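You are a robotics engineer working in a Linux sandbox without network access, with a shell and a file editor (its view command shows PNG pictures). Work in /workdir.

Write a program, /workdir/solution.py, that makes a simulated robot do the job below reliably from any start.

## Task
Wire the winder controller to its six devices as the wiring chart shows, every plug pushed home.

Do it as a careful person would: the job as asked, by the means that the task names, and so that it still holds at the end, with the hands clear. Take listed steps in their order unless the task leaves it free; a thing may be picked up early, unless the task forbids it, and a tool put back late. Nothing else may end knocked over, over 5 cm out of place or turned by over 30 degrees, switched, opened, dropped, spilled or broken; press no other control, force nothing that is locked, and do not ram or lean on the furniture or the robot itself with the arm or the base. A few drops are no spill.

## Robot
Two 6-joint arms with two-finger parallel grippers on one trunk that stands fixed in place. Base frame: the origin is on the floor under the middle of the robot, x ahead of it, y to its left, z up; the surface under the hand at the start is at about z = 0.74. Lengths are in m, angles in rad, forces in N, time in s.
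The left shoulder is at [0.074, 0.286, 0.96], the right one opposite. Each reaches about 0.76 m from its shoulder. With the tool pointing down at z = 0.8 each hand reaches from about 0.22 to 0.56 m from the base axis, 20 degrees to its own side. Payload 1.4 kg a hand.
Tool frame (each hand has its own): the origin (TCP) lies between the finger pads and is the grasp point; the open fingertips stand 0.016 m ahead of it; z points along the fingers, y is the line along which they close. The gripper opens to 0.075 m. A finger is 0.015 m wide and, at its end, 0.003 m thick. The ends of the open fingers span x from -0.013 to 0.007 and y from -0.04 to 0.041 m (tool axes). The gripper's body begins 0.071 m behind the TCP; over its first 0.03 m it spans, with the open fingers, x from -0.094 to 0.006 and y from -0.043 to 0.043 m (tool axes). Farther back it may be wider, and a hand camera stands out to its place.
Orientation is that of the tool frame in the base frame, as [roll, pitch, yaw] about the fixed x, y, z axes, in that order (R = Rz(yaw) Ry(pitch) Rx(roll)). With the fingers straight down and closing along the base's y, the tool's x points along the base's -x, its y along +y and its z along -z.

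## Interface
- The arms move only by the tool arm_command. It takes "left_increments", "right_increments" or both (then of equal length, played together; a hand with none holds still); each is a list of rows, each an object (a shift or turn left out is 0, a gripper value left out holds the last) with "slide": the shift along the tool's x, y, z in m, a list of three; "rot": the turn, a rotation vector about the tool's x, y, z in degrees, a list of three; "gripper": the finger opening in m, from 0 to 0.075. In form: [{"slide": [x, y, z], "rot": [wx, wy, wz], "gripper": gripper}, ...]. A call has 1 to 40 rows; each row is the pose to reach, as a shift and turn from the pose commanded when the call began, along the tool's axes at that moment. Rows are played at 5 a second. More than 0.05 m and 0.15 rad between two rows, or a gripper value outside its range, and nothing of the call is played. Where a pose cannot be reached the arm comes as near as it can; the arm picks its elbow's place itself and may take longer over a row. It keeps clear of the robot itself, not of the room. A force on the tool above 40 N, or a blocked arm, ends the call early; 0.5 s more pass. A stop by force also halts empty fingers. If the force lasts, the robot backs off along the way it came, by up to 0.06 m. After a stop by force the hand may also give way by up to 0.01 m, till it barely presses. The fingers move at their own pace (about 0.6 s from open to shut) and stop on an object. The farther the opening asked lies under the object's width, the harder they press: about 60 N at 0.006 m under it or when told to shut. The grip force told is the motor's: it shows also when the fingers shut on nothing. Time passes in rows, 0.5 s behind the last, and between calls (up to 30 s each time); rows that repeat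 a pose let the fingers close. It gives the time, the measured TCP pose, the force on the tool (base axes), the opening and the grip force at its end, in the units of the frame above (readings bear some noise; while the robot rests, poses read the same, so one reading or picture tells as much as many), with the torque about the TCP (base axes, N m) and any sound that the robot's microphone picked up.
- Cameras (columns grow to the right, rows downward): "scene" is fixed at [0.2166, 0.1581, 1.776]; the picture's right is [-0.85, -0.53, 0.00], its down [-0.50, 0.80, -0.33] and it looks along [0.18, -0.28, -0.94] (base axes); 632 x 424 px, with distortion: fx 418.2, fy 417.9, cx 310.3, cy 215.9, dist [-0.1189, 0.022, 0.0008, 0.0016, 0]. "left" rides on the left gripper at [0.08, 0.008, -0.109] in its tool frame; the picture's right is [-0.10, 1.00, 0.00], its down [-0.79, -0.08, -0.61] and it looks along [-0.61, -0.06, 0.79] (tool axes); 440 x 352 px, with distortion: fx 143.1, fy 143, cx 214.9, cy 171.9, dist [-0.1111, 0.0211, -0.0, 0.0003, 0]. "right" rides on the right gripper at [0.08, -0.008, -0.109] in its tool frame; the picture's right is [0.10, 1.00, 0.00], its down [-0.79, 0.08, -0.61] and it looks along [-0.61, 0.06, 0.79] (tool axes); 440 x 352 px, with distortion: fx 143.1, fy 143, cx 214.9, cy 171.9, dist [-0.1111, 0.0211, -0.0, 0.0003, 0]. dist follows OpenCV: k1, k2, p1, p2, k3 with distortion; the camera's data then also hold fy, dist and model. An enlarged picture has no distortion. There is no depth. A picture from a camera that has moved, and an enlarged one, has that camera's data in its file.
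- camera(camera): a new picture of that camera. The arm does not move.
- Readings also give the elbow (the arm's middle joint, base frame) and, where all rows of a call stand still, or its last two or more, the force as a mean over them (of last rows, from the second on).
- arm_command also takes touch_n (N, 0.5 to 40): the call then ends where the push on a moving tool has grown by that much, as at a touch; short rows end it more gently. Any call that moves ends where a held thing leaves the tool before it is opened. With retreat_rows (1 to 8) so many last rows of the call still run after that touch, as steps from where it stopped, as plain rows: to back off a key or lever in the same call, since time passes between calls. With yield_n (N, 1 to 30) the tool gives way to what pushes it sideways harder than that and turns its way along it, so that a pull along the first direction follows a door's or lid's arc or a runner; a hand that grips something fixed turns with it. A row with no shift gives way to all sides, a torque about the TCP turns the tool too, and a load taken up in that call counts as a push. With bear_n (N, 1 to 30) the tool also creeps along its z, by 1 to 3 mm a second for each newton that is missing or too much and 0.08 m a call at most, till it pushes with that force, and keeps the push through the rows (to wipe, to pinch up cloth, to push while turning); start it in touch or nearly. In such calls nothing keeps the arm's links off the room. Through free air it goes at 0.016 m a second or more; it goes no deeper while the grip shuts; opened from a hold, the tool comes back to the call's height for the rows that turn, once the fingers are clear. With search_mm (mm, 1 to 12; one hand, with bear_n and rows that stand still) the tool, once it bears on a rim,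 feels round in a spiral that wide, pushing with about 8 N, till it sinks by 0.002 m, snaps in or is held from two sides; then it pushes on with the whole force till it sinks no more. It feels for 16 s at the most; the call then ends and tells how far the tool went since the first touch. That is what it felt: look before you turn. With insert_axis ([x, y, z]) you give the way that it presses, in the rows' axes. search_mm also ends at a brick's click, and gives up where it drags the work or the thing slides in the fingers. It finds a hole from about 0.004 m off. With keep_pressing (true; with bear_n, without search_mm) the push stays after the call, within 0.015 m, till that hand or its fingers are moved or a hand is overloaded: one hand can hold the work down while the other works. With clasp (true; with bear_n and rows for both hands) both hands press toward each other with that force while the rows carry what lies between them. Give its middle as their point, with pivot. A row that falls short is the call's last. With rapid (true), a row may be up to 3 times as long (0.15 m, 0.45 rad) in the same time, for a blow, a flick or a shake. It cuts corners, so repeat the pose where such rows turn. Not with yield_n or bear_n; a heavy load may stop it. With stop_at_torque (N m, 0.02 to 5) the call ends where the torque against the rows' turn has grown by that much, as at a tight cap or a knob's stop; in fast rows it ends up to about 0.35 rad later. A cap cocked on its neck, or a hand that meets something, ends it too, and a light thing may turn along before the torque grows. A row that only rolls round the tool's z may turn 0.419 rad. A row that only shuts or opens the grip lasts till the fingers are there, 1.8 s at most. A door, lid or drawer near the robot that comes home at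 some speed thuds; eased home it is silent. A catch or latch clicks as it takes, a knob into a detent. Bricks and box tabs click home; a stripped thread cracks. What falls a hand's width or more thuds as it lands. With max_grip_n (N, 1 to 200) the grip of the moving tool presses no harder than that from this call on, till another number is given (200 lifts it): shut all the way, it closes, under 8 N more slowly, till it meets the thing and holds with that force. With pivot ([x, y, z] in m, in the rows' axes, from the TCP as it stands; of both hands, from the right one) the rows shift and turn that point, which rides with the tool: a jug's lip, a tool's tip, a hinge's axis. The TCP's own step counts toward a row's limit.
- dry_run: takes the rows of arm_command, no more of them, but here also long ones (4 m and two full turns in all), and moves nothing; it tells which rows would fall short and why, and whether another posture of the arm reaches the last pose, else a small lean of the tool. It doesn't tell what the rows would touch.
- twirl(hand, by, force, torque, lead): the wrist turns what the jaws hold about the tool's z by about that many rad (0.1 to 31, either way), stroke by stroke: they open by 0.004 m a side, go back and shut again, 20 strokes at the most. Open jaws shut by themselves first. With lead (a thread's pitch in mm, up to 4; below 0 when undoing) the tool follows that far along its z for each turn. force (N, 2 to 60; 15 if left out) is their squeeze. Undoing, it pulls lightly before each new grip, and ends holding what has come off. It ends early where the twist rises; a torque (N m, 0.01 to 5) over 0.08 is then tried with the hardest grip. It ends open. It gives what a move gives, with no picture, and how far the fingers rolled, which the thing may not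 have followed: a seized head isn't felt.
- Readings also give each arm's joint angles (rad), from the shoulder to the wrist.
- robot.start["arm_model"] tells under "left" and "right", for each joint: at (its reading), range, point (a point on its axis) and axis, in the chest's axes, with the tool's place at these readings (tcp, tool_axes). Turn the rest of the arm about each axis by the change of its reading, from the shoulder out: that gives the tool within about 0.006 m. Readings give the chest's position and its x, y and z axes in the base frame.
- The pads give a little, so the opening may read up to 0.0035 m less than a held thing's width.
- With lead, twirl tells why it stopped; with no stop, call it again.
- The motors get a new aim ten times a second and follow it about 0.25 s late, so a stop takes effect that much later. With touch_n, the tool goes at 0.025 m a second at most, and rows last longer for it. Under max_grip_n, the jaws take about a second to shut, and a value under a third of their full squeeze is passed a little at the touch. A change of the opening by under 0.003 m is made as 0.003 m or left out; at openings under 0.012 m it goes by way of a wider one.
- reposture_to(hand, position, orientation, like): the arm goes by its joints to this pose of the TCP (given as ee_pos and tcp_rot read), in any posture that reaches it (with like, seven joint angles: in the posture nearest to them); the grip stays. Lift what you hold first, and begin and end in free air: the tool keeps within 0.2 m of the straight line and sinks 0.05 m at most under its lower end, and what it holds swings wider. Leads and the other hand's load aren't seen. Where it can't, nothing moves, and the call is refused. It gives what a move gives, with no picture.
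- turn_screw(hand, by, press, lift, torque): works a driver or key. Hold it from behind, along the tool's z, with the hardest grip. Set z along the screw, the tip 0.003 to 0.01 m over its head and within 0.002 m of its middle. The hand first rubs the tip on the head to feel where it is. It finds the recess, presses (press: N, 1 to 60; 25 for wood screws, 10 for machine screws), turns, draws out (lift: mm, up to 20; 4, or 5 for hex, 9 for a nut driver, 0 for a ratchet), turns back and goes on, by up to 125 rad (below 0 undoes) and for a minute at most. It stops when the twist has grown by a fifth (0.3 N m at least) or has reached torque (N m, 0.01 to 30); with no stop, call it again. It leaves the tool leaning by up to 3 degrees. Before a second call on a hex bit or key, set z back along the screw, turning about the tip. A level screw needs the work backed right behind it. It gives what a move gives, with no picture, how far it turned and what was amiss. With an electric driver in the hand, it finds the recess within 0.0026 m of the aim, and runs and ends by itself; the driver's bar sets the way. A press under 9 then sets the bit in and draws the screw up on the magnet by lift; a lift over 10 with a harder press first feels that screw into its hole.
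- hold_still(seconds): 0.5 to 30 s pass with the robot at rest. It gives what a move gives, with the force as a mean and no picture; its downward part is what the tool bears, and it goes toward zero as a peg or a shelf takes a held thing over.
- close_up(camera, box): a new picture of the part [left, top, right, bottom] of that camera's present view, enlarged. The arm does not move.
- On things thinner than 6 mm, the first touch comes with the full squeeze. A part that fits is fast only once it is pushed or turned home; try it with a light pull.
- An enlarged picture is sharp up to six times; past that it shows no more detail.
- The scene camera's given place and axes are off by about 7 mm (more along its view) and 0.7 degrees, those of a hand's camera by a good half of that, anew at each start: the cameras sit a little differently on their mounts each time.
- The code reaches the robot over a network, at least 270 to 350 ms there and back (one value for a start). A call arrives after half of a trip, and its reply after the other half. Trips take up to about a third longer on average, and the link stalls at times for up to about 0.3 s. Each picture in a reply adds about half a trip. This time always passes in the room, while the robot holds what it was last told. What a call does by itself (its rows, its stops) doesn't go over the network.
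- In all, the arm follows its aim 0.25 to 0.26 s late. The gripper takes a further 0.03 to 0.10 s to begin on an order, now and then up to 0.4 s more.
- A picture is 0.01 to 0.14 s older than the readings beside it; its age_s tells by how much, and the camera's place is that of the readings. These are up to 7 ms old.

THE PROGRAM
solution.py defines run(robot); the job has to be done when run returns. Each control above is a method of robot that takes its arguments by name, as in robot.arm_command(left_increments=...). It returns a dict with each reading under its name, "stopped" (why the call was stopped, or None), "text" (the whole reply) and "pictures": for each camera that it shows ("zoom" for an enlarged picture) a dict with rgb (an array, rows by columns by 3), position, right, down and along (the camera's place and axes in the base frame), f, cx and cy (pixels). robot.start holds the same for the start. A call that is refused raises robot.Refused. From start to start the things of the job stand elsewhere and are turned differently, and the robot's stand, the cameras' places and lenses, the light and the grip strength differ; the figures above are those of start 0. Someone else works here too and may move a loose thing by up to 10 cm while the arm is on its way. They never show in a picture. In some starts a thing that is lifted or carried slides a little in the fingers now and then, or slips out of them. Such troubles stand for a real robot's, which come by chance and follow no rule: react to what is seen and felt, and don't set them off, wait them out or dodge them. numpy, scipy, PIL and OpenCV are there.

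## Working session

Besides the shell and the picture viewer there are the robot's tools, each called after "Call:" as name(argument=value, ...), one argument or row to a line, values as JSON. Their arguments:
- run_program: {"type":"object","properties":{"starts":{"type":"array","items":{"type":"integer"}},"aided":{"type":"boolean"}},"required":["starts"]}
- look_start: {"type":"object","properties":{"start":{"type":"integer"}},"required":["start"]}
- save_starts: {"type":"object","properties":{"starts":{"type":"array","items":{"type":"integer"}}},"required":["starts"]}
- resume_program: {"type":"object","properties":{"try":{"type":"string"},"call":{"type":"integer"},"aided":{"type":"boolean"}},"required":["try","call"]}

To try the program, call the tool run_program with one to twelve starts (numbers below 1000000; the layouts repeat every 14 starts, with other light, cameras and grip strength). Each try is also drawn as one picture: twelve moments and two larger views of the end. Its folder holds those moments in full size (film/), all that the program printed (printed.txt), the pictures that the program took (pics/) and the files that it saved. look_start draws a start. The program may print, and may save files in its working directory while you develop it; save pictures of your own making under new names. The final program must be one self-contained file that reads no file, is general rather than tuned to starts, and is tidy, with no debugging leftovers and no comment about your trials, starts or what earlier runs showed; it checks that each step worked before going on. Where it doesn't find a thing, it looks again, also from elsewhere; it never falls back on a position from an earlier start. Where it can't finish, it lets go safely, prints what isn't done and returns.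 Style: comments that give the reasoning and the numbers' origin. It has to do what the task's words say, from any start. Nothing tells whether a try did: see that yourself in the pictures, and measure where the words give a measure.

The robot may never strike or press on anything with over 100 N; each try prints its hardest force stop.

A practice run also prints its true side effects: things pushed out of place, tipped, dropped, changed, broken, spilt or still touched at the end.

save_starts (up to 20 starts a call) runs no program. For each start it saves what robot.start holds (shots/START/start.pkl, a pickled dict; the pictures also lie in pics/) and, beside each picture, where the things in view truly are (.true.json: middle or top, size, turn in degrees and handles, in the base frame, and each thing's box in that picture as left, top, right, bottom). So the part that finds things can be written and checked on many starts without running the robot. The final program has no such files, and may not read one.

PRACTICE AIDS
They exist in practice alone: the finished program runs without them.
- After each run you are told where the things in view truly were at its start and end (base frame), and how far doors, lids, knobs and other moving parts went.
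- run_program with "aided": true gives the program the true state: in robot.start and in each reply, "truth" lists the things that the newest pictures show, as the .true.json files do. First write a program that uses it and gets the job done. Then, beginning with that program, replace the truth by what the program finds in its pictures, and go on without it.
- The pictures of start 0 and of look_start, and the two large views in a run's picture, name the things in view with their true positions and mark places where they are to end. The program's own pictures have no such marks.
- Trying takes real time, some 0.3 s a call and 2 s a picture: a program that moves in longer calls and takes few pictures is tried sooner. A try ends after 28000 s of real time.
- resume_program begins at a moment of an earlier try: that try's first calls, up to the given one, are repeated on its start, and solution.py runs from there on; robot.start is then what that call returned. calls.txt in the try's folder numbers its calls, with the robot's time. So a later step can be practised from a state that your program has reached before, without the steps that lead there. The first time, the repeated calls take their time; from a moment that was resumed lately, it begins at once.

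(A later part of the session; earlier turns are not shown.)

```bash
cd /workdir; cat src/60_bench.py; cat src/45_cords.py
```

```text
# ---- Looking round and getting about -------------------------------------------------------
# The controller stands ahead of the robot and the devices to both sides: the inward heading of each row.
ROW_HEADING = {"controller": 0.0, "left": rad(90), "right": rad(-90)}
BENCH_MIDDLE = np.array([0.39, -0.08, SOCKET_Z])   # the middle of the hands' reach, as the survey's first aim


class Bench:
    """What is known of the bench, and the moves that keep clear of it."""

    def __init__(self, robot):
        self.robot = robot
        self.left, self.right = self.arms = [Arm(robot, side) for side in ("left", "right")]
        self.cell = Cell(self.arms)
        self.lying = {colour: [] for colour in COLOURS}    # frames of the loose plugs that have been seen
        self.cords = {}                                    # colour -> points along that lead
        self.crossings = np.zeros((0, 3))                  # where a cord runs over a loose plug
        self.seated = {}                                   # a socket's name (row, place in the row) -> colour
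        self.unsure = {}                                   # of those, the ones to be looked at -> how far out is too far

    def socket(self, name):
        return self.cell.sockets(name[0])[name[1]]

    def seats(self, colour):
        return [seat(self.socket(name))[:3, 3] for name in self.seated if self.seated[name] == colour]

    def fixed(self):
        plugs = [(seat(self.socket(name)), *PLUG_BOX) for name in self.seated]
        return Boxes([TRUNK, *furniture(self.cell), *plugs])

    def before_controller(self, back, side):
        """Places on the bench, by their distance from the controller's face and to the left of its middle."""
        return carry(self.cell.row_frame("controller"), np.stack(np.broadcast_arrays(-back, side, LYING_Z - SOCKET_Z), -1))

    def travel(self, arm, goal, opening=None, held=None, tether=None, step=0.045):
        """Sends the hand to a pose by the shortest of some ways that keeps clear.

        held: a plug's frame in the tool's; tether: a point, and how far from it the hand may get.
        """
        if goal is not arm.rest:
            self.park(self.arms[arm is self.left])
        points = hand_points(arm, max(arm.width, opening or 0))
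        if held is not None:
            points = np.concatenate([points, carry(held, PLUG_POINTS)])
        # Loose plugs and the cords' arches count as a layer over the bench.
        obstacles = Boxes([*self.fixed().boxes, (np.eye(4), (-1, -2, 0), (2, 2, BENCH_Z + 0.03))])
        start = arm.end
        ends = obstacles.clearance(np.array([start, goal]), points)
        best = math.inf, None
        for rise, by_joints, detour in itertools.product((0, 0.03, 0.07, 0.12, 0.2), (False, True), (0, 0.05, 0.12)):
            height = min(start[2, 3], goal[2, 3]) + rise
            first, last = (shifted(end, UP * max(0.0, height - end[2, 3])) for end in (start, goal))
            middle = between(first, last, 0.5)
            middle = shifted(middle, detour * unit(flat(BENCH_MIDDLE - 0.05 * AHEAD - middle[:3, 3])))
            vias = [via for via in (first, *([middle] if detour else []), last)
                    if min(sum(gap(via, end)) for end in (start, goal)) > 0.001] + [goal]
            length = sum(gap(a, b)[0] for a, b in zip([start, *vias], vias)) + 0.02 * by_joints
            if length < best[0]:
                path = arm.path(vias, step, by_joints)
                cost = length + self.way_cost(arm, path, obstacles, points, ends, tether)
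                best = min(best, (cost, path), key=lambda item: item[0])
        if best[0] > 50:
            raise Trouble(f"no clear way for the {arm.side} hand")
        arm.add(best[1], opening)

    @staticmethod
    def way_cost(arm, path, obstacles, points, ends, tether):
        """In m of detour. Near its ends a way need have no more room than they have."""
        start = arm.end
        path = np.concatenate([[arm.solve(start)], path])
        steps = np.abs(np.diff(path, axis=0)).max()
        tools = arm.reached(np.linspace(path[:-1], path[1:], 3)[1:].swapaxes(0, 1).reshape(-1, 6))
        if steps > 0.5 or arm.room(tools).min() < min(0.01, arm.room(start) - 0.01):
            return 100.0
        if tether:
            drawn = norm(tools[:, :3, 3] - tether[0])
            if drawn.max() > max(tether[1], drawn[0] + 0.003, drawn[-1] + 0.003):
                return 100.0
        away = norm(tools[:, None, :3, 3] - [start[:3, 3], tools[-1, :3, 3]])
        wanted = np.minimum(0.03, (ends + 0.3 * away).min(1) - 0.002)
        lack = np.maximum(wanted - obstacles.clearance(tools, points), 0).max()
        return 100.0 if lack > 0.018 else 20 * lack + max(0.0, steps - 0.2)

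    def park(self, arm):
        if not arm.parked:
            self.travel(arm, arm.rest)
            arm.arrive()
            arm.parked = True

    def view_of(self, arm, point, heading, slant, distance, zoom):
        """A picture of a point from a slant, with the fingers open; None where the arm cannot get there."""
        tool = arm.viewpoint(point, heading, slant, distance)
        if tool is None:
            return None
        self.travel(arm, tool, FULL_OPEN)
        return arm.look(point, zoom)

    def find_row(self, arm, row, slant, distance, zoom):
        """Looks till a picture shows the row whole: again at the rings it saw, else along the bench for some."""
        heading = ROW_HEADING[row]
        inward, along = level(heading), level(heading + rad(90))
        first = (self.cell.row_frame(row)[:3, 3] if row in self.cell.rows
                 else BENCH_MIDDLE + inward * (0.14 if row == "controller" else 0.34))
        aims = [first + a * inward + b * along for a, b in ((0, 0), (0, 0.1), (0, -0.1), (0.1, 0), (-0.1, 0))]
        for attempt in range(8):
            aim = aims.pop(0) if aims else first
            view = self.view_of(arm, aim, heading + rad(12 * (attempt // 2 % 3) * (-1) ** attempt),
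                                rad(slant), distance, zoom * 0.95 ** attempt)
            if view is not None:
                if row in self.cell.add(view):
                    return view
                rings = [carry(view.camera, ring[1]) for ring in view.rings if ring[0] == row]
                if rings:                          # their middle lies toward the missing ones, as seen from the aim
                    aims.insert(0, np.r_[(1.5 * np.mean(rings, 0) - 0.5 * aim)[:2], SOCKET_Z])
        raise Trouble(f"the {row} sockets were not found")

    def survey(self):
        """Each hand looks at all three rows; the sockets and both arms' errors are fitted to what they saw."""
        # Row, swing off its heading and slant (degrees), distance, zoom. A swung look need not show the row whole.
        looks = {self.right: [("controller", 0, 62, 0.36, 1.9), ("controller", 20, 52, 0.3, 2), ("right", 0, 52, 0.3, 2),
                              ("right", 30, 48, 0.28, 2), ("left", 0, 60, 0.4, 2.4)],
                 self.left: [("right", 0, 62, 0.45, 3), ("controller", -20, 62, 0.34, 1.9), ("left", 0, 46, 0.3, 2),
                             ("left", -35, 50, 0.3, 2)]}
        for arm in looks:
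            tips = []
            for row, swing, slant, distance, zoom in looks[arm]:
                if swing == 0:
                    self.find_row(arm, row, slant, distance, zoom)
                elif view := self.view_of(arm, self.cell.row_frame(row)[:3, 3], ROW_HEADING[row] + rad(swing),
                                          rad(slant), distance, zoom):
                    self.cell.add(view)
                if len(tips) < 3:
                    tips.append(arm.look(carry(arm.tool, finger_apexes(0).mean(0)), 4))
            rays = find_apexes(tips)
            if rays is not None:
                self.cell.apexes[arm] = finger_apexes(tips[0].width), rays
        misfit = self.cell.fit()
        for view in self.cell.views:
            self.note_plugs(view)
        print(f"survey: misfit {misfit:.2f}", {row: np.round(numbers, 3).tolist() for row, numbers in self.cell.rows.items()})  # dbg

    def chart_views(self):
        """Pictures of the chart behind the controller, and a place near it: first from the scene camera, then a hand's."""
        controller = self.cell.row_frame("controller")
        for arm in self.arms:
            self.park(arm)
        scene = View(self.robot.start["pictures"]["scene"])
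        outline = scene.project(carry(controller, corners((0.11, -0.29, 0.0), (0.3, 0.27, 0.2))))
        box = np.clip([outline.min(0), outline.max(0)], 0, scene.rgb.shape[1::-1]).ravel().tolist()
        yield View(self.robot.close_up(camera="scene", box=box)["pictures"]["zoom"]), carry(controller, [0.2, 0, 0.12])
        for arm, side in itertools.product(self.arms, (0.0, 0.1, -0.1)):
            place = carry(controller, [0.2, side, 0.09])
            if view := self.view_of(arm, place, heading_of(controller[:3, 0]), rad(55), 0.42, 2):
                yield view, place

    def read_chart(self):
        """The wiring that the chart shows: colour -> the names of its two sockets."""
        devices = [(row, k) for row in ("left", "right") for k in range(ROW_COUNT[row])]
        labels, readings = {name: [] for name in devices}, []

        def note_labels(views):
            for view, name in itertools.product(filter(None, views), devices):
                if norm(view.eye - self.socket(name)[:3, 3]) < 0.4 and (text := device_label(view, self.socket(name))):
                    labels[name].append(text)

        note_labels(self.cell.views)
        for count, (view, place) in enumerate(self.chart_views()):
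            DEBUG(view, "chart")  # dbg
            readings += chart_readings(view, place)
            if count == 1:                         # the labels may be to blame, so they get a closer look too
                note_labels([self.view_of(arm, carry(self.cell.row_frame(arm.side), LABEL_MIDDLE), 0.0, rad(20), 0.28, 2.5)
                             for arm in self.arms])
            if wiring := match_chart(readings, labels):
                return wiring
        raise Trouble("the wiring chart could not be read")

    def hidden(self, view):
        """The pixels of the controller, chart and devices, and of the fingers."""
        return hull_mask(view, Boxes(furniture(self.cell)).solids(), 2) | masks_of(view)["fingers"]

    def note_plugs(self, view):
        """Brings the list of loose plugs up to date with what a view shows."""
        hidden = hull_mask(view, self.fixed().solids()[1:], 1)

        def in_sight(plug):
            pixels = view.project(carry(plug, [[TAIL, 0, 0], [0, 0, 0], [NUT_FRONT, 0, 0]]))
            covered = pick_pixels(view, hidden | masks_of(view)["fingers"], pixels, outside=True)
            return not covered.any() and norm(plug[:3, 3] - view.eye) < 0.45

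        view.plugs = {}
        for colour in COLOURS:
            count, known = 2 - len(self.seats(colour)), self.lying[colour]
            # A plug that is partly hidden by a cord is believed only where one was seen before.
            found = [fit_lying(view, plug)[0] for score, plug in (find_plugs(view, colour, hidden) if count else [])
                     if score > (0.4 if any(alike(plug, old) for old in known) else 0.7)]
            unseen = [old for old in known if not in_sight(old) and all(gap(old, plug)[0] > 0.03 for plug in found)]
            view.plugs[colour], self.lying[colour] = found, (found + unseen)[:count]

    def look_down(self, aim, heading=0.0, slant=rad(12)):
        """Notes the plugs round a place on the bench, with the hand that is out if that can get near enough."""
        for arm, nearer in itertools.product(sorted(self.arms, key=lambda arm: arm.parked), (0.0, 0.07, 0.14)):
            tool = arm.viewpoint(aim + nearer * unit(flat(arm.chain.point[0] - aim)), heading, slant, 0.36, 30)
            if tool is not None:
                self.travel(arm, tool, FULL_OPEN)
                # The picture's far part is the wider, so it is centred beyond the aim.
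                view = arm.look(aim + 0.02 * level(heading), 2.1 + 3 * nearer)
                self.note_plugs(view)
                return view
        return None

    def look_round(self):
        """Two views from above bring the loose plugs and all cords up to date."""
        hand = min(self.arms, key=lambda arm: arm.parked).end[:3, 3]
        aims = sorted(self.before_controller(0.17, np.array([0.17, -0.17])), key=lambda aim: norm(aim - hand))
        views = [(view, self.hidden(view)) for aim in aims if (view := self.look_down(aim))]
        plugs = [*itertools.chain(*self.lying.values()), *(seat(self.socket(name)) for name in self.seated)]
        for colour in COLOURS:
            points, eyes = [np.zeros((0, 3))], [np.zeros((0, 3))]
            for view, hidden in views:
                # Nuts and pins glint as white as the white cord.
                metal = colour == "white" and hull_mask(view, [part for plug in plugs for part in plug_solids(plug, 0.002)[:2]])
                seen = cord_points(view, colour, hidden | metal)
                back, side, _ = carry(inverse(self.cell.row_frame("controller")), seen).T
                points.append(seen[(-0.31 < back) & (back < 0.07) & (np.abs(side) < 0.42)])
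                eyes.append(0 * points[-1] + view.eye)
            self.cords[colour] = raise_arches(np.concatenate(points), np.concatenate(eyes), self.seats(colour))
        # A cord that runs over a plug is as much in the way as an arch.
        self.crossings = np.reshape([plug[:3, 3] + 0.012 * UP for view, hidden in views for colour in COLOURS
                                     for plug in view.plugs[colour] if crossed(view, colour, plug, hidden)], (-1, 3))
        [DEBUG(view, "top", lying=self.lying, cords=self.cords, crossings=self.crossings) for view, hidden in views]  # dbg

    def search(self, enough):
        """Looks farther out and from aside, till enough has been seen."""
        for back, side, heading, slant in ((0.0, 0.3, 0, 22), (0.2, 0.25, 60, 30), (0.25, 0.0, 0, 5), (0.2, -0.25, -60, 30),
                                           (0.0, -0.3, 0, 22), (0.1, 0.0, 40, 30), (0.1, 0.0, -40, 30)):
            if not enough():
                self.look_down(self.before_controller(back, side), rad(heading), rad(slant))


# ---- Cords in pictures -------------------------------------------------------------------
# A cord is stiff and arches from a seated plug: the length along it, and its height over the bench there.
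ARCH = (0.0, 0.09, 0.17, 0.24), (SOCKET_Z - BENCH_Z, 0.036, 0.016, CORD_RADIUS)
RAISED_Z = BENCH_Z + 0.008                         # the fingertips can get past a cord that is lower than this


def cord_labels(view, colour, hidden):
    """The connected patches of a colour, less specks and glints."""
    mask = (masks_of(view)[colour] & ~hidden).astype(np.uint8)
    if colour in ("orange", "yellow"):             # red and orange blur into the green through these hues
        mask = cv2.morphologyEx(mask, cv2.MORPH_OPEN, np.ones((3, 3)))
    _, labels, sizes, _ = cv2.connectedComponentsWithStats(mask)
    return np.where(sizes[labels, cv2.CC_STAT_AREA] >= 20, labels, 0)


def cord_points(view, colour, hidden):
    """Points of a lead as if it lay flat on the bench, one to each 5 mm square."""
    points = view.on_level(np.argwhere(cord_labels(view, colour, hidden))[:, ::-1], BENCH_Z + CORD_RADIUS)
    _, square, count = np.unique(np.round(points / 0.005), axis=0, return_inverse=True, return_counts=True)
    return np.column_stack([np.bincount(square.ravel(), column, len(count)) / count for column in points.T])


def lengths_along(points, start):
    """How far along a cord each of its points is from the start; hidden stretches are bridged the shortest way."""
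    distances = cdist(*[np.vstack([start, points])] * 2) + 1e-6
    links = np.where(distances < 0.014, distances, minimum_spanning_tree(distances).toarray())
    return dijkstra(links, directed=False, indices=0)[1:]


def raise_arches(points, eyes, seats):
    """Moves a cord's points up their lines of sight to the height that the cord has so near its seated plugs."""
    for _ in range(3 if seats and len(points) else 0):
        height = BENCH_Z + np.interp(np.min([lengths_along(points, seat) for seat in seats], 0), *ARCH)
        points = points + (eyes - points) * ((height - points[:, 2]) / (eyes - points)[:, 2])[:, None]
    return points


def crossed(view, colour, plug, hidden):
    """Whether another cord runs over the plug: 12 mm2 of it show on the plug, and it goes on beside it."""
    inner, outer = (hull_mask(view, plug_solids(plug, margin)[:2]) for margin in (-0.002, 0.004))
    for other in COLOURS:
        if other != colour and masks_of(view)[other][inner].any():
            labels = cord_labels(view, other, hidden)
            on_plug = labels[inner & (labels > 0)]
            if np.isin(on_plug, labels[~outer]).sum() * view.pixel_size(plug[:3, 3]) ** 2 > 12e-6:
                return True
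    return False


def straight_stretch(points, near):
    """A frame on the cord near a point, as if a plug lay there; None where the cord isn't plain and flat."""
    points = points[norm(flat(points - near)) < 0.018]
    if len(points) < 5 or points[:, 2].max() > RAISED_Z:
        return None
    _, spread, axes = np.linalg.svd(flat(points - points.mean(0)) / math.sqrt(len(points)))
    return frame(flat(points.mean(0)) + LYING_Z * UP, axes[0]) if spread[0] > 0.008 and spread[1] < 0.0022 else None


def final_loop(first, second):
    """Where a cord will lie between two seats: a curve that leaves both along their axes, at the cord's length."""
    share = np.linspace(0, 1, 81)[:, None]
    for reach in np.arange(0.05, 0.4, 0.01):
        a, b, c, d = (carry(end, -back * AHEAD) for end, back in ((first, 0), (first, reach), (second, reach), (second, 0)))
        points = (1 - share) ** 3 * a + 3 * share * (1 - share) * ((1 - share) * b + share * c) + share ** 3 * d
        along = np.r_[0, norm(np.diff(points, axis=0)).cumsum()]
        if along[-1] > LEAD_SPAN - 0.01:
            break
    return flat(points) + np.outer(BENCH_Z + np.interp(np.minimum(along, along[-1] - along), *ARCH), UP)
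```

```bash
cd /workdir; cat src/80_job.py src/90_run.py
```

```text
# ---- Choosing what to do next ----------------------------------------------------------------
# A plug taken straight into a socket, from the bench or out of the source socket.
# If the lead's other plug is loose too, that touches down on the spot.
Connection = namedtuple("Connection", "cost arm colour name hold grasp spot source", defaults=[None])
# A lead held at a plug or a stretch of cord and laid down anew, so that one of its plugs lands as given.
Relaying = namedtuple("Relaying", "cost arm colour hold grasp at_plug length landing end")
PLAIN_GRASP = Grasp(35, 0, 0, False)
TURNED_ROUND = pose(turn(UP, math.pi), np.zeros(3))
BOLD_AFTER = 2                                     # setbacks after which the hand may press cords out of its way
RELAYING_COST = 24                                 # a grasp that costs more than this is the worse choice


def cheapest(steps):
    return min((step for step in steps if step.cost < 50), key=lambda step: step.cost, default=None)


def distance_to(points, others):
    """For each point, how far off the nearest of the others is, as seen from above."""
    return cdist(points[:, :2], others[:, :2]).min(1, initial=1.0)


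class Planner(Hands):
    """Weighs the ways to go on. A cost of 4 is a tight fit in one respect; from 50 on a way is out of the question."""

    def __init__(self, robot):
        super().__init__(robot)
        self.wiring = {}                           # colour -> the names of its two sockets
        self.pushes = {}                           # (side, socket name) -> the cost of pushing, for each grasp
        self.misses = []                           # the tool's poses in picks that failed
        self.tried_ends = []                       # where the loose plug of the lead in work was to end up before
        self.caught = set()                        # the sockets of begun leads whose loose plug is held back by other cords
        self.stalls = 0                            # looks at the bench that gave no way to go on
        self.setbacks = Counter()                  # colour -> steps that did not seat a plug

    def empty(self, colour):
        return [name for name in self.wiring[colour] if name not in self.seated]

    def tangled(self, colour):
        return any(name in self.caught and name in self.seated for name in self.wiring[colour])

    def homes(self, colour):
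        return [seat(self.socket(name)) for name in self.wiring[colour]]

    def push_costs(self, arm, name):
        if (arm.side, name) not in self.pushes:
            others = [(seat(self.socket(other)), *PLUG_BOX) for names in self.wiring.values() for other in names if other != name]
            fixed = Boxes([TRUNK, *furniture(self.cell), *others])
            # Tilted by 35 degrees the hand is clear of the face, and its camera still of the bench.
            by_tilt = {grasp.tilt: push_cost(arm, self.socket(name), grasp.hold, fixed)[0] + abs(grasp.tilt - PLAIN_GRASP.tilt) / rad(15)
                       for grasp in GRASPS if not (grasp.roll or grasp.swing or grasp.flipped)}
            self.pushes[arm.side, name] = np.array([by_tilt[grasp.tilt] + 100 * grasp.flipped for grasp in GRASPS])
        return self.pushes[arm.side, name]

    def raised(self, but=None):
        points = np.concatenate([self.crossings, *(points for colour, points in self.cords.items() if colour != but)])
        return points[points[:, 2] > RAISED_Z]

    def take_costs(self, arm, colour, plug, grasps):
        loose = Boxes([(other, *PLUG_BOX) for plugs in self.lying.values() for other in plugs
                       if other is not plug and gap(other, plug)[0] < 0.1])
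        costs = take_costs(arm, plug, grasps, self.fixed(), loose, self.raised(), self.setbacks[colour] >= BOLD_AFTER)
        for miss in self.misses:
            # After a miss, a grasp that has the hand's body 30 mm elsewhere gets its chance first.
            if norm(miss[:3, 3] - plug[:3, 3]) < 0.025:
                bodies = carry(plug @ [grasp.take for grasp in grasps], -0.1 * UP)
                costs += 8 + 12 * (norm(bodies - carry(miss, -0.1 * UP)) < 0.03)
        return costs

    def spots(self):
        """Places to lay a plug: between the rows of devices, and no nearer to the bench's edge than they are."""
        back, side = np.meshgrid(np.arange(0.07, 0.27, 0.015), np.arange(-0.26, 0.27, 0.02))
        return self.before_controller(back.ravel(), side.ravel())

    def landing_costs(self, colour, plugs, name):
        """How badly placed each of these plugs would be, to be taken into the named socket."""
        middles, tools = plugs[:, :3, 3], plugs @ PLAIN_GRASP.take
        pushes = [self.push_costs(arm, name).min() for arm in self.arms]
        costs = np.min([reach_cost(arm, tools, shifted(tools, HOVER)) + push - min(pushes)
                        + shortfall(Boxes([TRUNK]).clearance(tools, hand_points(arm, 0.02)), 0.005, 0.03)
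                        for arm, push in zip(self.arms, pushes)], 0)
        # A plug lands within some 30 mm of its aim, and the hand is 43 mm wide to either side of it.
        costs += shortfall(middles[:, 0] - TRUNK[2][0], 0.045, 0.13)
        others = [plug[:3, 3] for other in COLOURS if other != colour for plug in self.lying[other]]
        costs += 2 * np.minimum(shortfall(distance_to(middles, np.vstack([self.raised(colour), *others])), 0.02, 0.07), 10)
        costs += np.minimum(shortfall(distance_to(middles - 0.13 * plugs[:, :3, 0], self.raised(colour)), 0.0, 0.03), 4) / 2
        cords = np.concatenate([points for other, points in self.cords.items() if other != colour])
        return costs + np.minimum(shortfall(distance_to(middles, cords), 0.0, 0.025), 4) / 3

    def connection(self, colour):
        """The cheapest way to take one of a lead's plugs straight into a socket, if there is one."""
        ways = []
        for arm, plug in itertools.product(self.arms, [] if self.tangled(colour) else self.lying[colour]):
            takes = self.take_costs(arm, colour, plug, GRASPS)
            for name in self.empty(colour):
                costs = takes + self.push_costs(arm, name)
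                if costs.min() < RELAYING_COST + 4 * self.setbacks[colour]:
                    cost, spot = (0, None) if self.seats(colour) else self.best_spot(arm, colour, name)
                    # Changing hands takes time.
                    ways.append(Connection(costs.min() + cost + arm.parked, arm, colour, name, plug, GRASPS[costs.argmin()], spot))
        return min(ways, key=lambda way: way.cost, default=None)

    def replugging(self, colour):
        """The cheapest way to pull a begun lead out of its socket and start it anew. Its loose plug need not
        be got at for that, and is drawn back out of whatever it has run into."""
        (source,), ways = set(self.wiring[colour]) - set(self.empty(colour)), []
        for arm, name in itertools.product(self.arms, self.wiring[colour]):
            costs = (self.push_costs(arm, source) + self.push_costs(arm, name)) / 2 + [grasp.cost for grasp in GRASPS]
            cost, spot = self.best_spot(arm, colour, name)
            ways.append(Connection(costs.min() + cost, arm, colour, name, seat(self.socket(source)), GRASPS[costs.argmin()], spot, source))
        return cheapest(ways)

    def best_spot(self, arm, colour, name):
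        """Where a lead's other plug is to touch down while the first goes into the named socket, and the cost of that.

        The best is a spot so far off that the plug is dragged a little; slack leaves more to chance.
        """
        home, (other,) = seat(self.socket(name)), set(self.wiring[colour]) - {name}
        spots = self.spots()
        out = flat(spots - home[:3, 3])
        drag, bend = norm(out) - LEAD_SPAN, np.abs(angle_about(UP, -home[:3, 0], out))
        keep = (drag > -0.25) & (bend < rad(75))
        spots, ways, drag, bend = spots[keep], unit(out[keep]), drag[keep], bend[keep]
        hands, ends = hoisted(arm, home, spots, LEAD_SPAN)[:, :3, 3], dragged(home, spots)
        astray = norm(flat(hands - spots) - HANG_BEHIND * unit(flat(hands - arm.chain.point[0])))
        costs = (self.landing_costs(colour, frame(ends, ways), other)
                 + ((drag - DRAG) / 0.05) ** 2 + (bend / rad(35)) ** 2 + (astray / 0.03) ** 2)
        costs += sum(5 * np.exp(-(norm(ends - before) / 0.04) ** 2) for before in self.tried_ends)
        return min(costs.min(), 25), spots[costs.argmin()]

    def holds(self, colour):
        """Ways to get hold of a lead: (frame there, whether it is a plug's, length of lead to the plug to be laid).

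        A cord's frame points toward that plug, which is the farther one. A begun lead is held at its loose plug only.
        """
        points, begun = self.cords[colour], bool(self.seats(colour))
        holds = [(plug, True, 0.0 if begun else LEAD_SPAN) for plug in self.lying[colour]]
        if len(points) > 20 and not begun:
            ends = [*(plug[:3, 3] for plug in self.lying[colour]), points[norm(points - points.mean(0)).argmax()]]
            along = lengths_along(points, ends[0])
            others = np.concatenate([cord for other, cord in self.cords.items() if other != colour])
            # The fingers keep 25 mm from a plug's cone, and clear of the other cords.
            for length in np.arange(0.07, min(LEAD_SPAN, along.max()) - 0.06, 0.02):
                stretch = straight_stretch(points, points[np.abs(along - length).argmin()])
                if stretch is not None and distance_to(stretch[None, :3, 3], others)[0] > 0.011:
                    local = carry(inverse(stretch), points)
                    near = norm(local) < 0.02
                    if (local[near, 0] @ (along[near] - along[near].mean()) > 0) != (length < LEAD_SPAN / 2):
                        stretch = stretch @ TURNED_ROUND
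                    holds.append((stretch, False, max(length, LEAD_SPAN - length)))
        return holds

    def relaying(self, colour):
        """The cheapest way to lay a lead anew, so that one of its plugs can be taken."""
        seats, fixed, takes = self.seats(colour), self.fixed(), []
        for (hold, at_plug, length), arm in itertools.product(self.holds(colour), self.arms):
            grasps = GRASPS if at_plug else CORD_GRASPS
            costs = self.take_costs(arm, colour, hold, grasps) + 2 * (not at_plug)
            takes.append((costs.min(), arm, hold, grasps[costs.argmin()], at_plug, length))
        spots, ways = self.spots()[::3], level(np.radians(np.arange(0, 360, 30)))
        landings = frame(np.repeat(spots, len(ways), 0), np.tile(ways, (len(spots), 1)))
        placing = np.min([self.landing_costs(colour, landings, name) for name in self.empty(colour)], 0)
        for place in seats:
            # The plug is to lie well away from its lead's own arch, and its cord is not to double back.
            out = landings[:, :3, 3] - place
            placing += 3 * shortfall(norm(out), 0.0, 0.3) + 4 * (1 - dot(landings[:, :3, 0], unit(out))) + 100 * (norm(out) > LEAD_SPAN - 0.02)
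        landings, placing = landings[placing < placing.min() + 12], placing[placing < placing.min() + 12]
        steps = []
        for cost, arm, hold, grasp, at_plug, length in sorted(takes, key=lambda take: take[0])[:8]:
            ends = landings @ back_by(length) @ (TURNED_ROUND if at_plug and length else np.eye(4))
            tools = shifted(ends @ grasp.hold, HOVER)
            costs = placing + reach_cost(arm, tools, ends @ grasp.hold) + 100 * (distance_to(ends[:, :3, 3], self.spots()) > 0.04)
            fair = costs < 50
            if fair.any():
                costs[fair] += shortfall(fixed.clearance(tools[fair], hand_points(arm, 0.028)), 0.01, 0.03)
                costs[fair] += eased(arm, hoisted(arm, tools[fair], landings[fair, :3, 3], length))[1]
                best = costs.argmin()
                steps.append(Relaying(cost + costs[best], arm, colour, hold, grasp, at_plug, length, landings[best], ends[best]))
        return cheapest(steps)

    def second_best(self, colour):
        """What to do with a lead that cannot be plugged in as it lies."""
        step = None if self.tangled(colour) else self.relaying(colour)
        if self.seats(colour) and (step is None or step.cost > RELAYING_COST):
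            return self.replugging(colour) or step
        return step

    def outlooks(self, loose):
        """For each wholly loose lead, what all of them will cost to take if that one goes first.

        Each finished lead stands in the way of the later ones, with its two plugs and its arches.
        """
        unfinished = [colour for colour in COLOURS if self.empty(colour)]
        nothing, arches = Boxes([]), np.reshape([point for colour in COLOURS for point in self.cords[colour] if point[2] > RAISED_Z], (-1, 3))
        costs, jams = {}, {}                       # colour -> finished lead (or None) -> the cost of each way to take it
        for colour in loose:
            costs[colour] = {other: [RELAYING_COST] for other in (None, *unfinished)}
            for arm, plug in itertools.product(self.arms, self.lying[colour]):
                pushes = np.min([self.push_costs(arm, name) for name in self.wiring[colour]], 0)
                now = take_costs(arm, plug, GRASPS, self.fixed(), nothing, arches) + pushes
                good = np.argsort(now)[:30]
                costs[colour][None] += list(now[good])
                for other in set(unfinished) - {colour}:
                    loop, plugs = final_loop(*self.homes(other)), Boxes([(home, *PLUG_BOX) for home in self.homes(other)])
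                    later = take_costs(arm, plug, [GRASPS[k] for k in good], plugs, nothing, loop[loop[:, 2] > RAISED_Z])
                    costs[colour][other] += list(later + pushes[good])
            # Where a cord runs under a seated plug, the plug at its end may jam there.
            cord = self.cords[colour]
            cord = cord[distance_to(cord, np.reshape(self.lying[colour], (-1, 4, 4))[:, :3, 3]) > 0.04]
            for other in unfinished:
                jams[colour, other] = 6 * (distance_to(np.array(self.homes(other))[:, :3, 3], cord).min() < 0.03)

        @functools.cache
        def total(first, rest):
            done = [other for other in unfinished if other != first and other not in rest]
            cost = np.max([costs[first][other] for other in (None, *done)], 0).min()
            # A lead that has to be laid anew is drawn out the more easily, the fewer lie over it.
            cost += 2 * (len(loose) - len(rest)) * (cost >= RELAYING_COST)
            cost += sum(jams[first, other] for other in done)
            return cost + min((total(other, rest - {other}) for other in rest), default=0)

        return {colour: total(colour, frozenset(loose) - {colour}) for colour in loose}

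    def next_step(self):
        """A lead that is begun is finished first, as its loose plug would get buried; setbacks put a lead off."""
        unfinished = [colour for colour in COLOURS if self.empty(colour)]
        outlooks = self.outlooks([colour for colour in unfinished if not self.seats(colour)])
        ranks, steps = {}, {}
        for colour in unfinished:
            steps[colour] = self.connection(colour)
            # What lies on a plug for now may be gone after another lead's turn.
            now = steps[colour].cost / 4 if steps[colour] else 10
            ranks[colour] = 5 * self.setbacks[colour] + (outlooks[colour] - min(outlooks.values()) + now if colour in outlooks else -15)
            print(f"    {colour} rank {ranks[colour]:.1f} outlook {outlooks.get(colour, 0):.1f}", (way := steps[colour]) and f"{way.cost:.1f} {way.arm.side} {way.name} {np.round(way.hold[:2, 3], 3)}")  # dbg
        for colour in sorted(unfinished, key=ranks.get):
            # Each lead has two plugs; one that has not been seen may be the better one to take.
            if steps[colour] is None and len(self.lying[colour]) < len(self.empty(colour)):
                self.search(lambda: len(self.lying[colour]) == len(self.empty(colour)))
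            if step := steps[colour] or self.connection(colour) or self.second_best(colour):
                return step
        if all(self.setbacks[colour] >= BOLD_AFTER for colour in unfinished) and not self.misses:
            return None
        self.setbacks, self.misses = self.setbacks | Counter(BOLD_AFTER * unfinished), []
        return self.next_step()


# ---- The job -------------------------------------------------------------------------------
MOST_STEPS = 60                                    # twelve plugs and four looks at them make 16, if all goes well
MOST_STALLS = 4


class Job(Planner):
    def tether(self, colour):
        """For a begun lead its seat, and how far from there its loose plug can get."""
        return next(((place, LEAD_SPAN - 0.005) for place in self.seats(colour)), None)

    def take(self, arm, colour, hold, grasp, at_plug=True):
        self.misses.append(hold @ grasp.take)      # till the fingers are known to hold it
        held = (self.take_plug if at_plug else self.take_cord)(arm, colour, hold, grasp)
        self.misses.pop()
        return held

    def relay(self, step):
        held = self.take(step.arm, step.colour, step.hold, step.grasp, step.at_plug)
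        self.lying[step.colour] = []
        if step.length:
            end = shifted(step.end @ step.grasp.hold, HOVER)
            self.lay(step.arm, step.colour, step.length, carry(step.landing, DRAG * AHEAD), end, held)
            self.let_go(step.arm, UP)
        else:
            self.put_down(step.arm, held, step.landing, self.tether(step.colour))

    def connect(self, step):
        arm, colour, home = step.arm, step.colour, seat(self.socket(step.name))
        if step.source:
            self.pushes[arm.side, step.source] += [1 + (grasp.tilt == step.grasp.tilt) for grasp in GRASPS]
        self.caught -= set(self.wiring[colour])
        held = self.unplug(arm, step.source, step.grasp) if step.source else self.take(arm, colour, step.hold, step.grasp)
        tether = self.tether(colour)
        roll = rolled(push_cost(arm, self.socket(step.name), inverse(held), self.fixed())[1])
        try:
            if tether:
                # A long straight run leaves the cord behind its plug, and not across the next sockets.
                for distance in (0.16, 0.12, 0.08):
                    tool = shifted(home @ back_by(distance) @ roll @ inverse(held), 0.035 * UP)
                    if arm.room(tool) > 0.1 and self.fixed().clearance(tool, hand_points(arm, arm.width)) > 0.02:
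                        self.travel(arm, tool, held=held, tether=tether)
                        break
            else:
                self.lying[colour] = []
                self.tried_ends.append(dragged(home, step.spot))
                self.lay(arm, colour, LEAD_SPAN, step.spot, shifted(home @ back_by(LEAD_IN) @ roll @ inverse(held), 0.03 * UP), held)
            self.insert(arm, colour, step.name, held, tether)
        except Trouble:
            # Next time another tilt of the hand, or the other arm, gets its chance.
            self.pushes[arm.side, step.name] += [2 + 2 * (grasp.tilt == step.grasp.tilt) for grasp in GRASPS]
            arm.play()
            if PLUG_WIDTH[0] < arm.width < 0.02:
                self.set_aside(arm, colour, step.name, held, tether)
            raise

    def set_aside(self, arm, colour, name, held, tether):
        """Lays a plug that did not go home on a free spot nearby, to be taken anew."""
        here, spots = arm.end @ held, self.spots()[::2]
        ways = level(heading_of(here[:3, 0]) + np.radians([0, 45, -45]))
        plugs = frame(np.repeat(spots, len(ways), 0), np.tile(ways, (len(spots), 1)))
        tools = plugs @ inverse(held)
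        costs = (self.landing_costs(colour, plugs, name) + norm(plugs[:, :3, 3] - here[:3, 3]) / 0.04
                 + reach_cost(arm, tools, shifted(tools, HOVER))
                 + shortfall(self.fixed().clearance(tools, hand_points(arm, 0.028)), 0.005, 0.02))
        if tether:
            costs += 100 * (norm(tools[:, :3, 3] - tether[0]) > tether[1] - 0.02)
        self.put_down(arm, held, plugs[costs.argmin()], tether)

    def step(self):
        """Looks at the bench, and plugs one plug in or lays one lead anew."""
        self.look_round()
        step = self.next_step()
        if step is None:
            self.stalls += 1
            raise Trouble("no lead can be taken as it lies")
        print("   seen", {c: [(np.round(p[:3, 3], 3).tolist(), round(math.degrees(heading_of(p[:3, 0])))) for p in self.lying[c]] for c in COLOURS if len(self.seats(c)) == 1})  # dbg
        print(type(step).__name__, step.colour, step.arm.side, f"cost {step.cost:.1f}", np.round(np.degrees([step.grasp.tilt, step.grasp.roll, step.grasp.swing])), step.grasp.flipped, *((step.name, np.round(step.hold[:2, 3], 3), round(math.degrees(heading_of(step.hold[:3, 0]))), "spot", step.spot, step.source) if isinstance(step, Connection) else (step.hold[:2, 3], step.at_plug, round(step.length, 3), "landing", step.landing[:2, 3], step.landing[:2, 0])), "t", max(arm.reply["time"] for arm in self.arms))  # dbg
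        self.setbacks[step.colour] += 1
        try:
            (self.connect if isinstance(step, Connection) else self.relay)(step)
        except Caught:                             # pulled from its other end, the lead may come free
            self.misses.append(step.hold @ step.grasp.take)
            self.caught |= set(self.wiring[step.colour]) & set(self.seated)
            raise
        if isinstance(step, Connection) and not step.source:
            self.setbacks[step.colour] = 0
            if not self.empty(step.colour):
                self.tried_ends = []
            if not any(map(self.empty, COLOURS)):  # any plug may have been tugged at since it went in
                self.unsure = dict.fromkeys(self.seated, MOST_OUT) | self.unsure

    def inspect(self):
        """Looks at three sockets side by side: a plug that is missing is struck off, one that stands out is pushed again."""
        hand = min(self.arms, key=lambda arm: arm.parked).end[:3, 3]
        row, k = min(self.unsure, key=lambda name: norm(self.socket(name)[:3, 3] - hand))
        outs = {name: [] for name in self.unsure if name[0] == row and name[1] // 3 == k // 3}
        middle, views = self.socket((row, k // 3 * 3 + 1)), 0
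        arm = min(self.arms, key=lambda arm: norm(arm.chain.point[0] - middle[:3, 3]))
        for swing in (0, 25, -25):                 # a doubt is settled from both sides
            view = self.view_of(arm, carry(middle, -0.01 * AHEAD), heading_of(middle[:3, 0]) + rad(swing), rad(35), 0.27, 2.6)
            views += view is not None
            DEBUG(view, "inspect") if view else None  # dbg
            for name in outs if view else []:
                if (out := standing_out(view, row, self.socket(name), self.seated[name])) is not None:
                    outs[name].append(out)
            if all(seen and np.median(seen) < self.unsure[name] - 0.0005 for name, seen in outs.items()):
                break
        print("inspect", {name: np.round(np.array(seen) * 1000, 1).tolist() for name, seen in outs.items()})  # dbg
        if not views:
            raise Trouble(f"the {row} sockets cannot be looked at")
        for name, seen in outs.items():
            if not seen:
                del self.seated[name]
            elif np.median(seen) > self.unsure[name]:
                self.unsure[name] = MOST_OUT
                arm = min(self.arms, key=lambda arm: self.push_costs(arm, name).min())
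                grasp = GRASPS[(self.push_costs(arm, name) + [grasp.cost for grasp in GRASPS]).argmin()]
                self.pushes[arm.side, name] += [1 + 2 * (other.tilt == grasp.tilt) for other in GRASPS]
                self.push_again(arm, name, grasp, float(np.median(seen)))
                continue
            del self.unsure[name]

    def prepare(self):
        self.survey()
        self.wiring = self.read_chart()

    def attempt(self, action):
        """After trouble the move that was begun is finished, and what a hand still holds is let go of."""
        try:
            action()
        except (Trouble, self.robot.Refused, ValueError, cv2.error) as trouble:
            print("Trouble:", trouble)
            traceback.print_exc(file=sys.stdout) if not isinstance(trouble, Trouble) else None  # dbg
            for arm in self.arms:
                arm.play()
                if arm.width < 0.02:
                    self.let_go(arm, UP)
                    arm.play()

    def not_done(self):
        return [f"the {colour} plug is not known to be home in {row} socket {k + 1}" for colour in self.wiring
                for row, k in self.wiring[colour] if (row, k) not in self.seated or (row, k) in self.unsure]

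    def work(self):
        for _ in range(3):
            if not self.wiring:
                self.attempt(self.prepare)
        for _ in range(MOST_STEPS):
            CHECKPOINT(self)  # dbg
            if self.not_done() and self.stalls < MOST_STALLS:
                self.attempt(self.inspect if self.unsure else self.step)
        for arm in 2 * self.arms:                  # a hand that is stopped on its way gets a second chance
            self.attempt(lambda: self.park(arm))
        print("; ".join(self.not_done()) or ("All twelve plugs are home." if self.wiring else "Nothing is wired."))


def run(robot):
    Job(robot).work()
```

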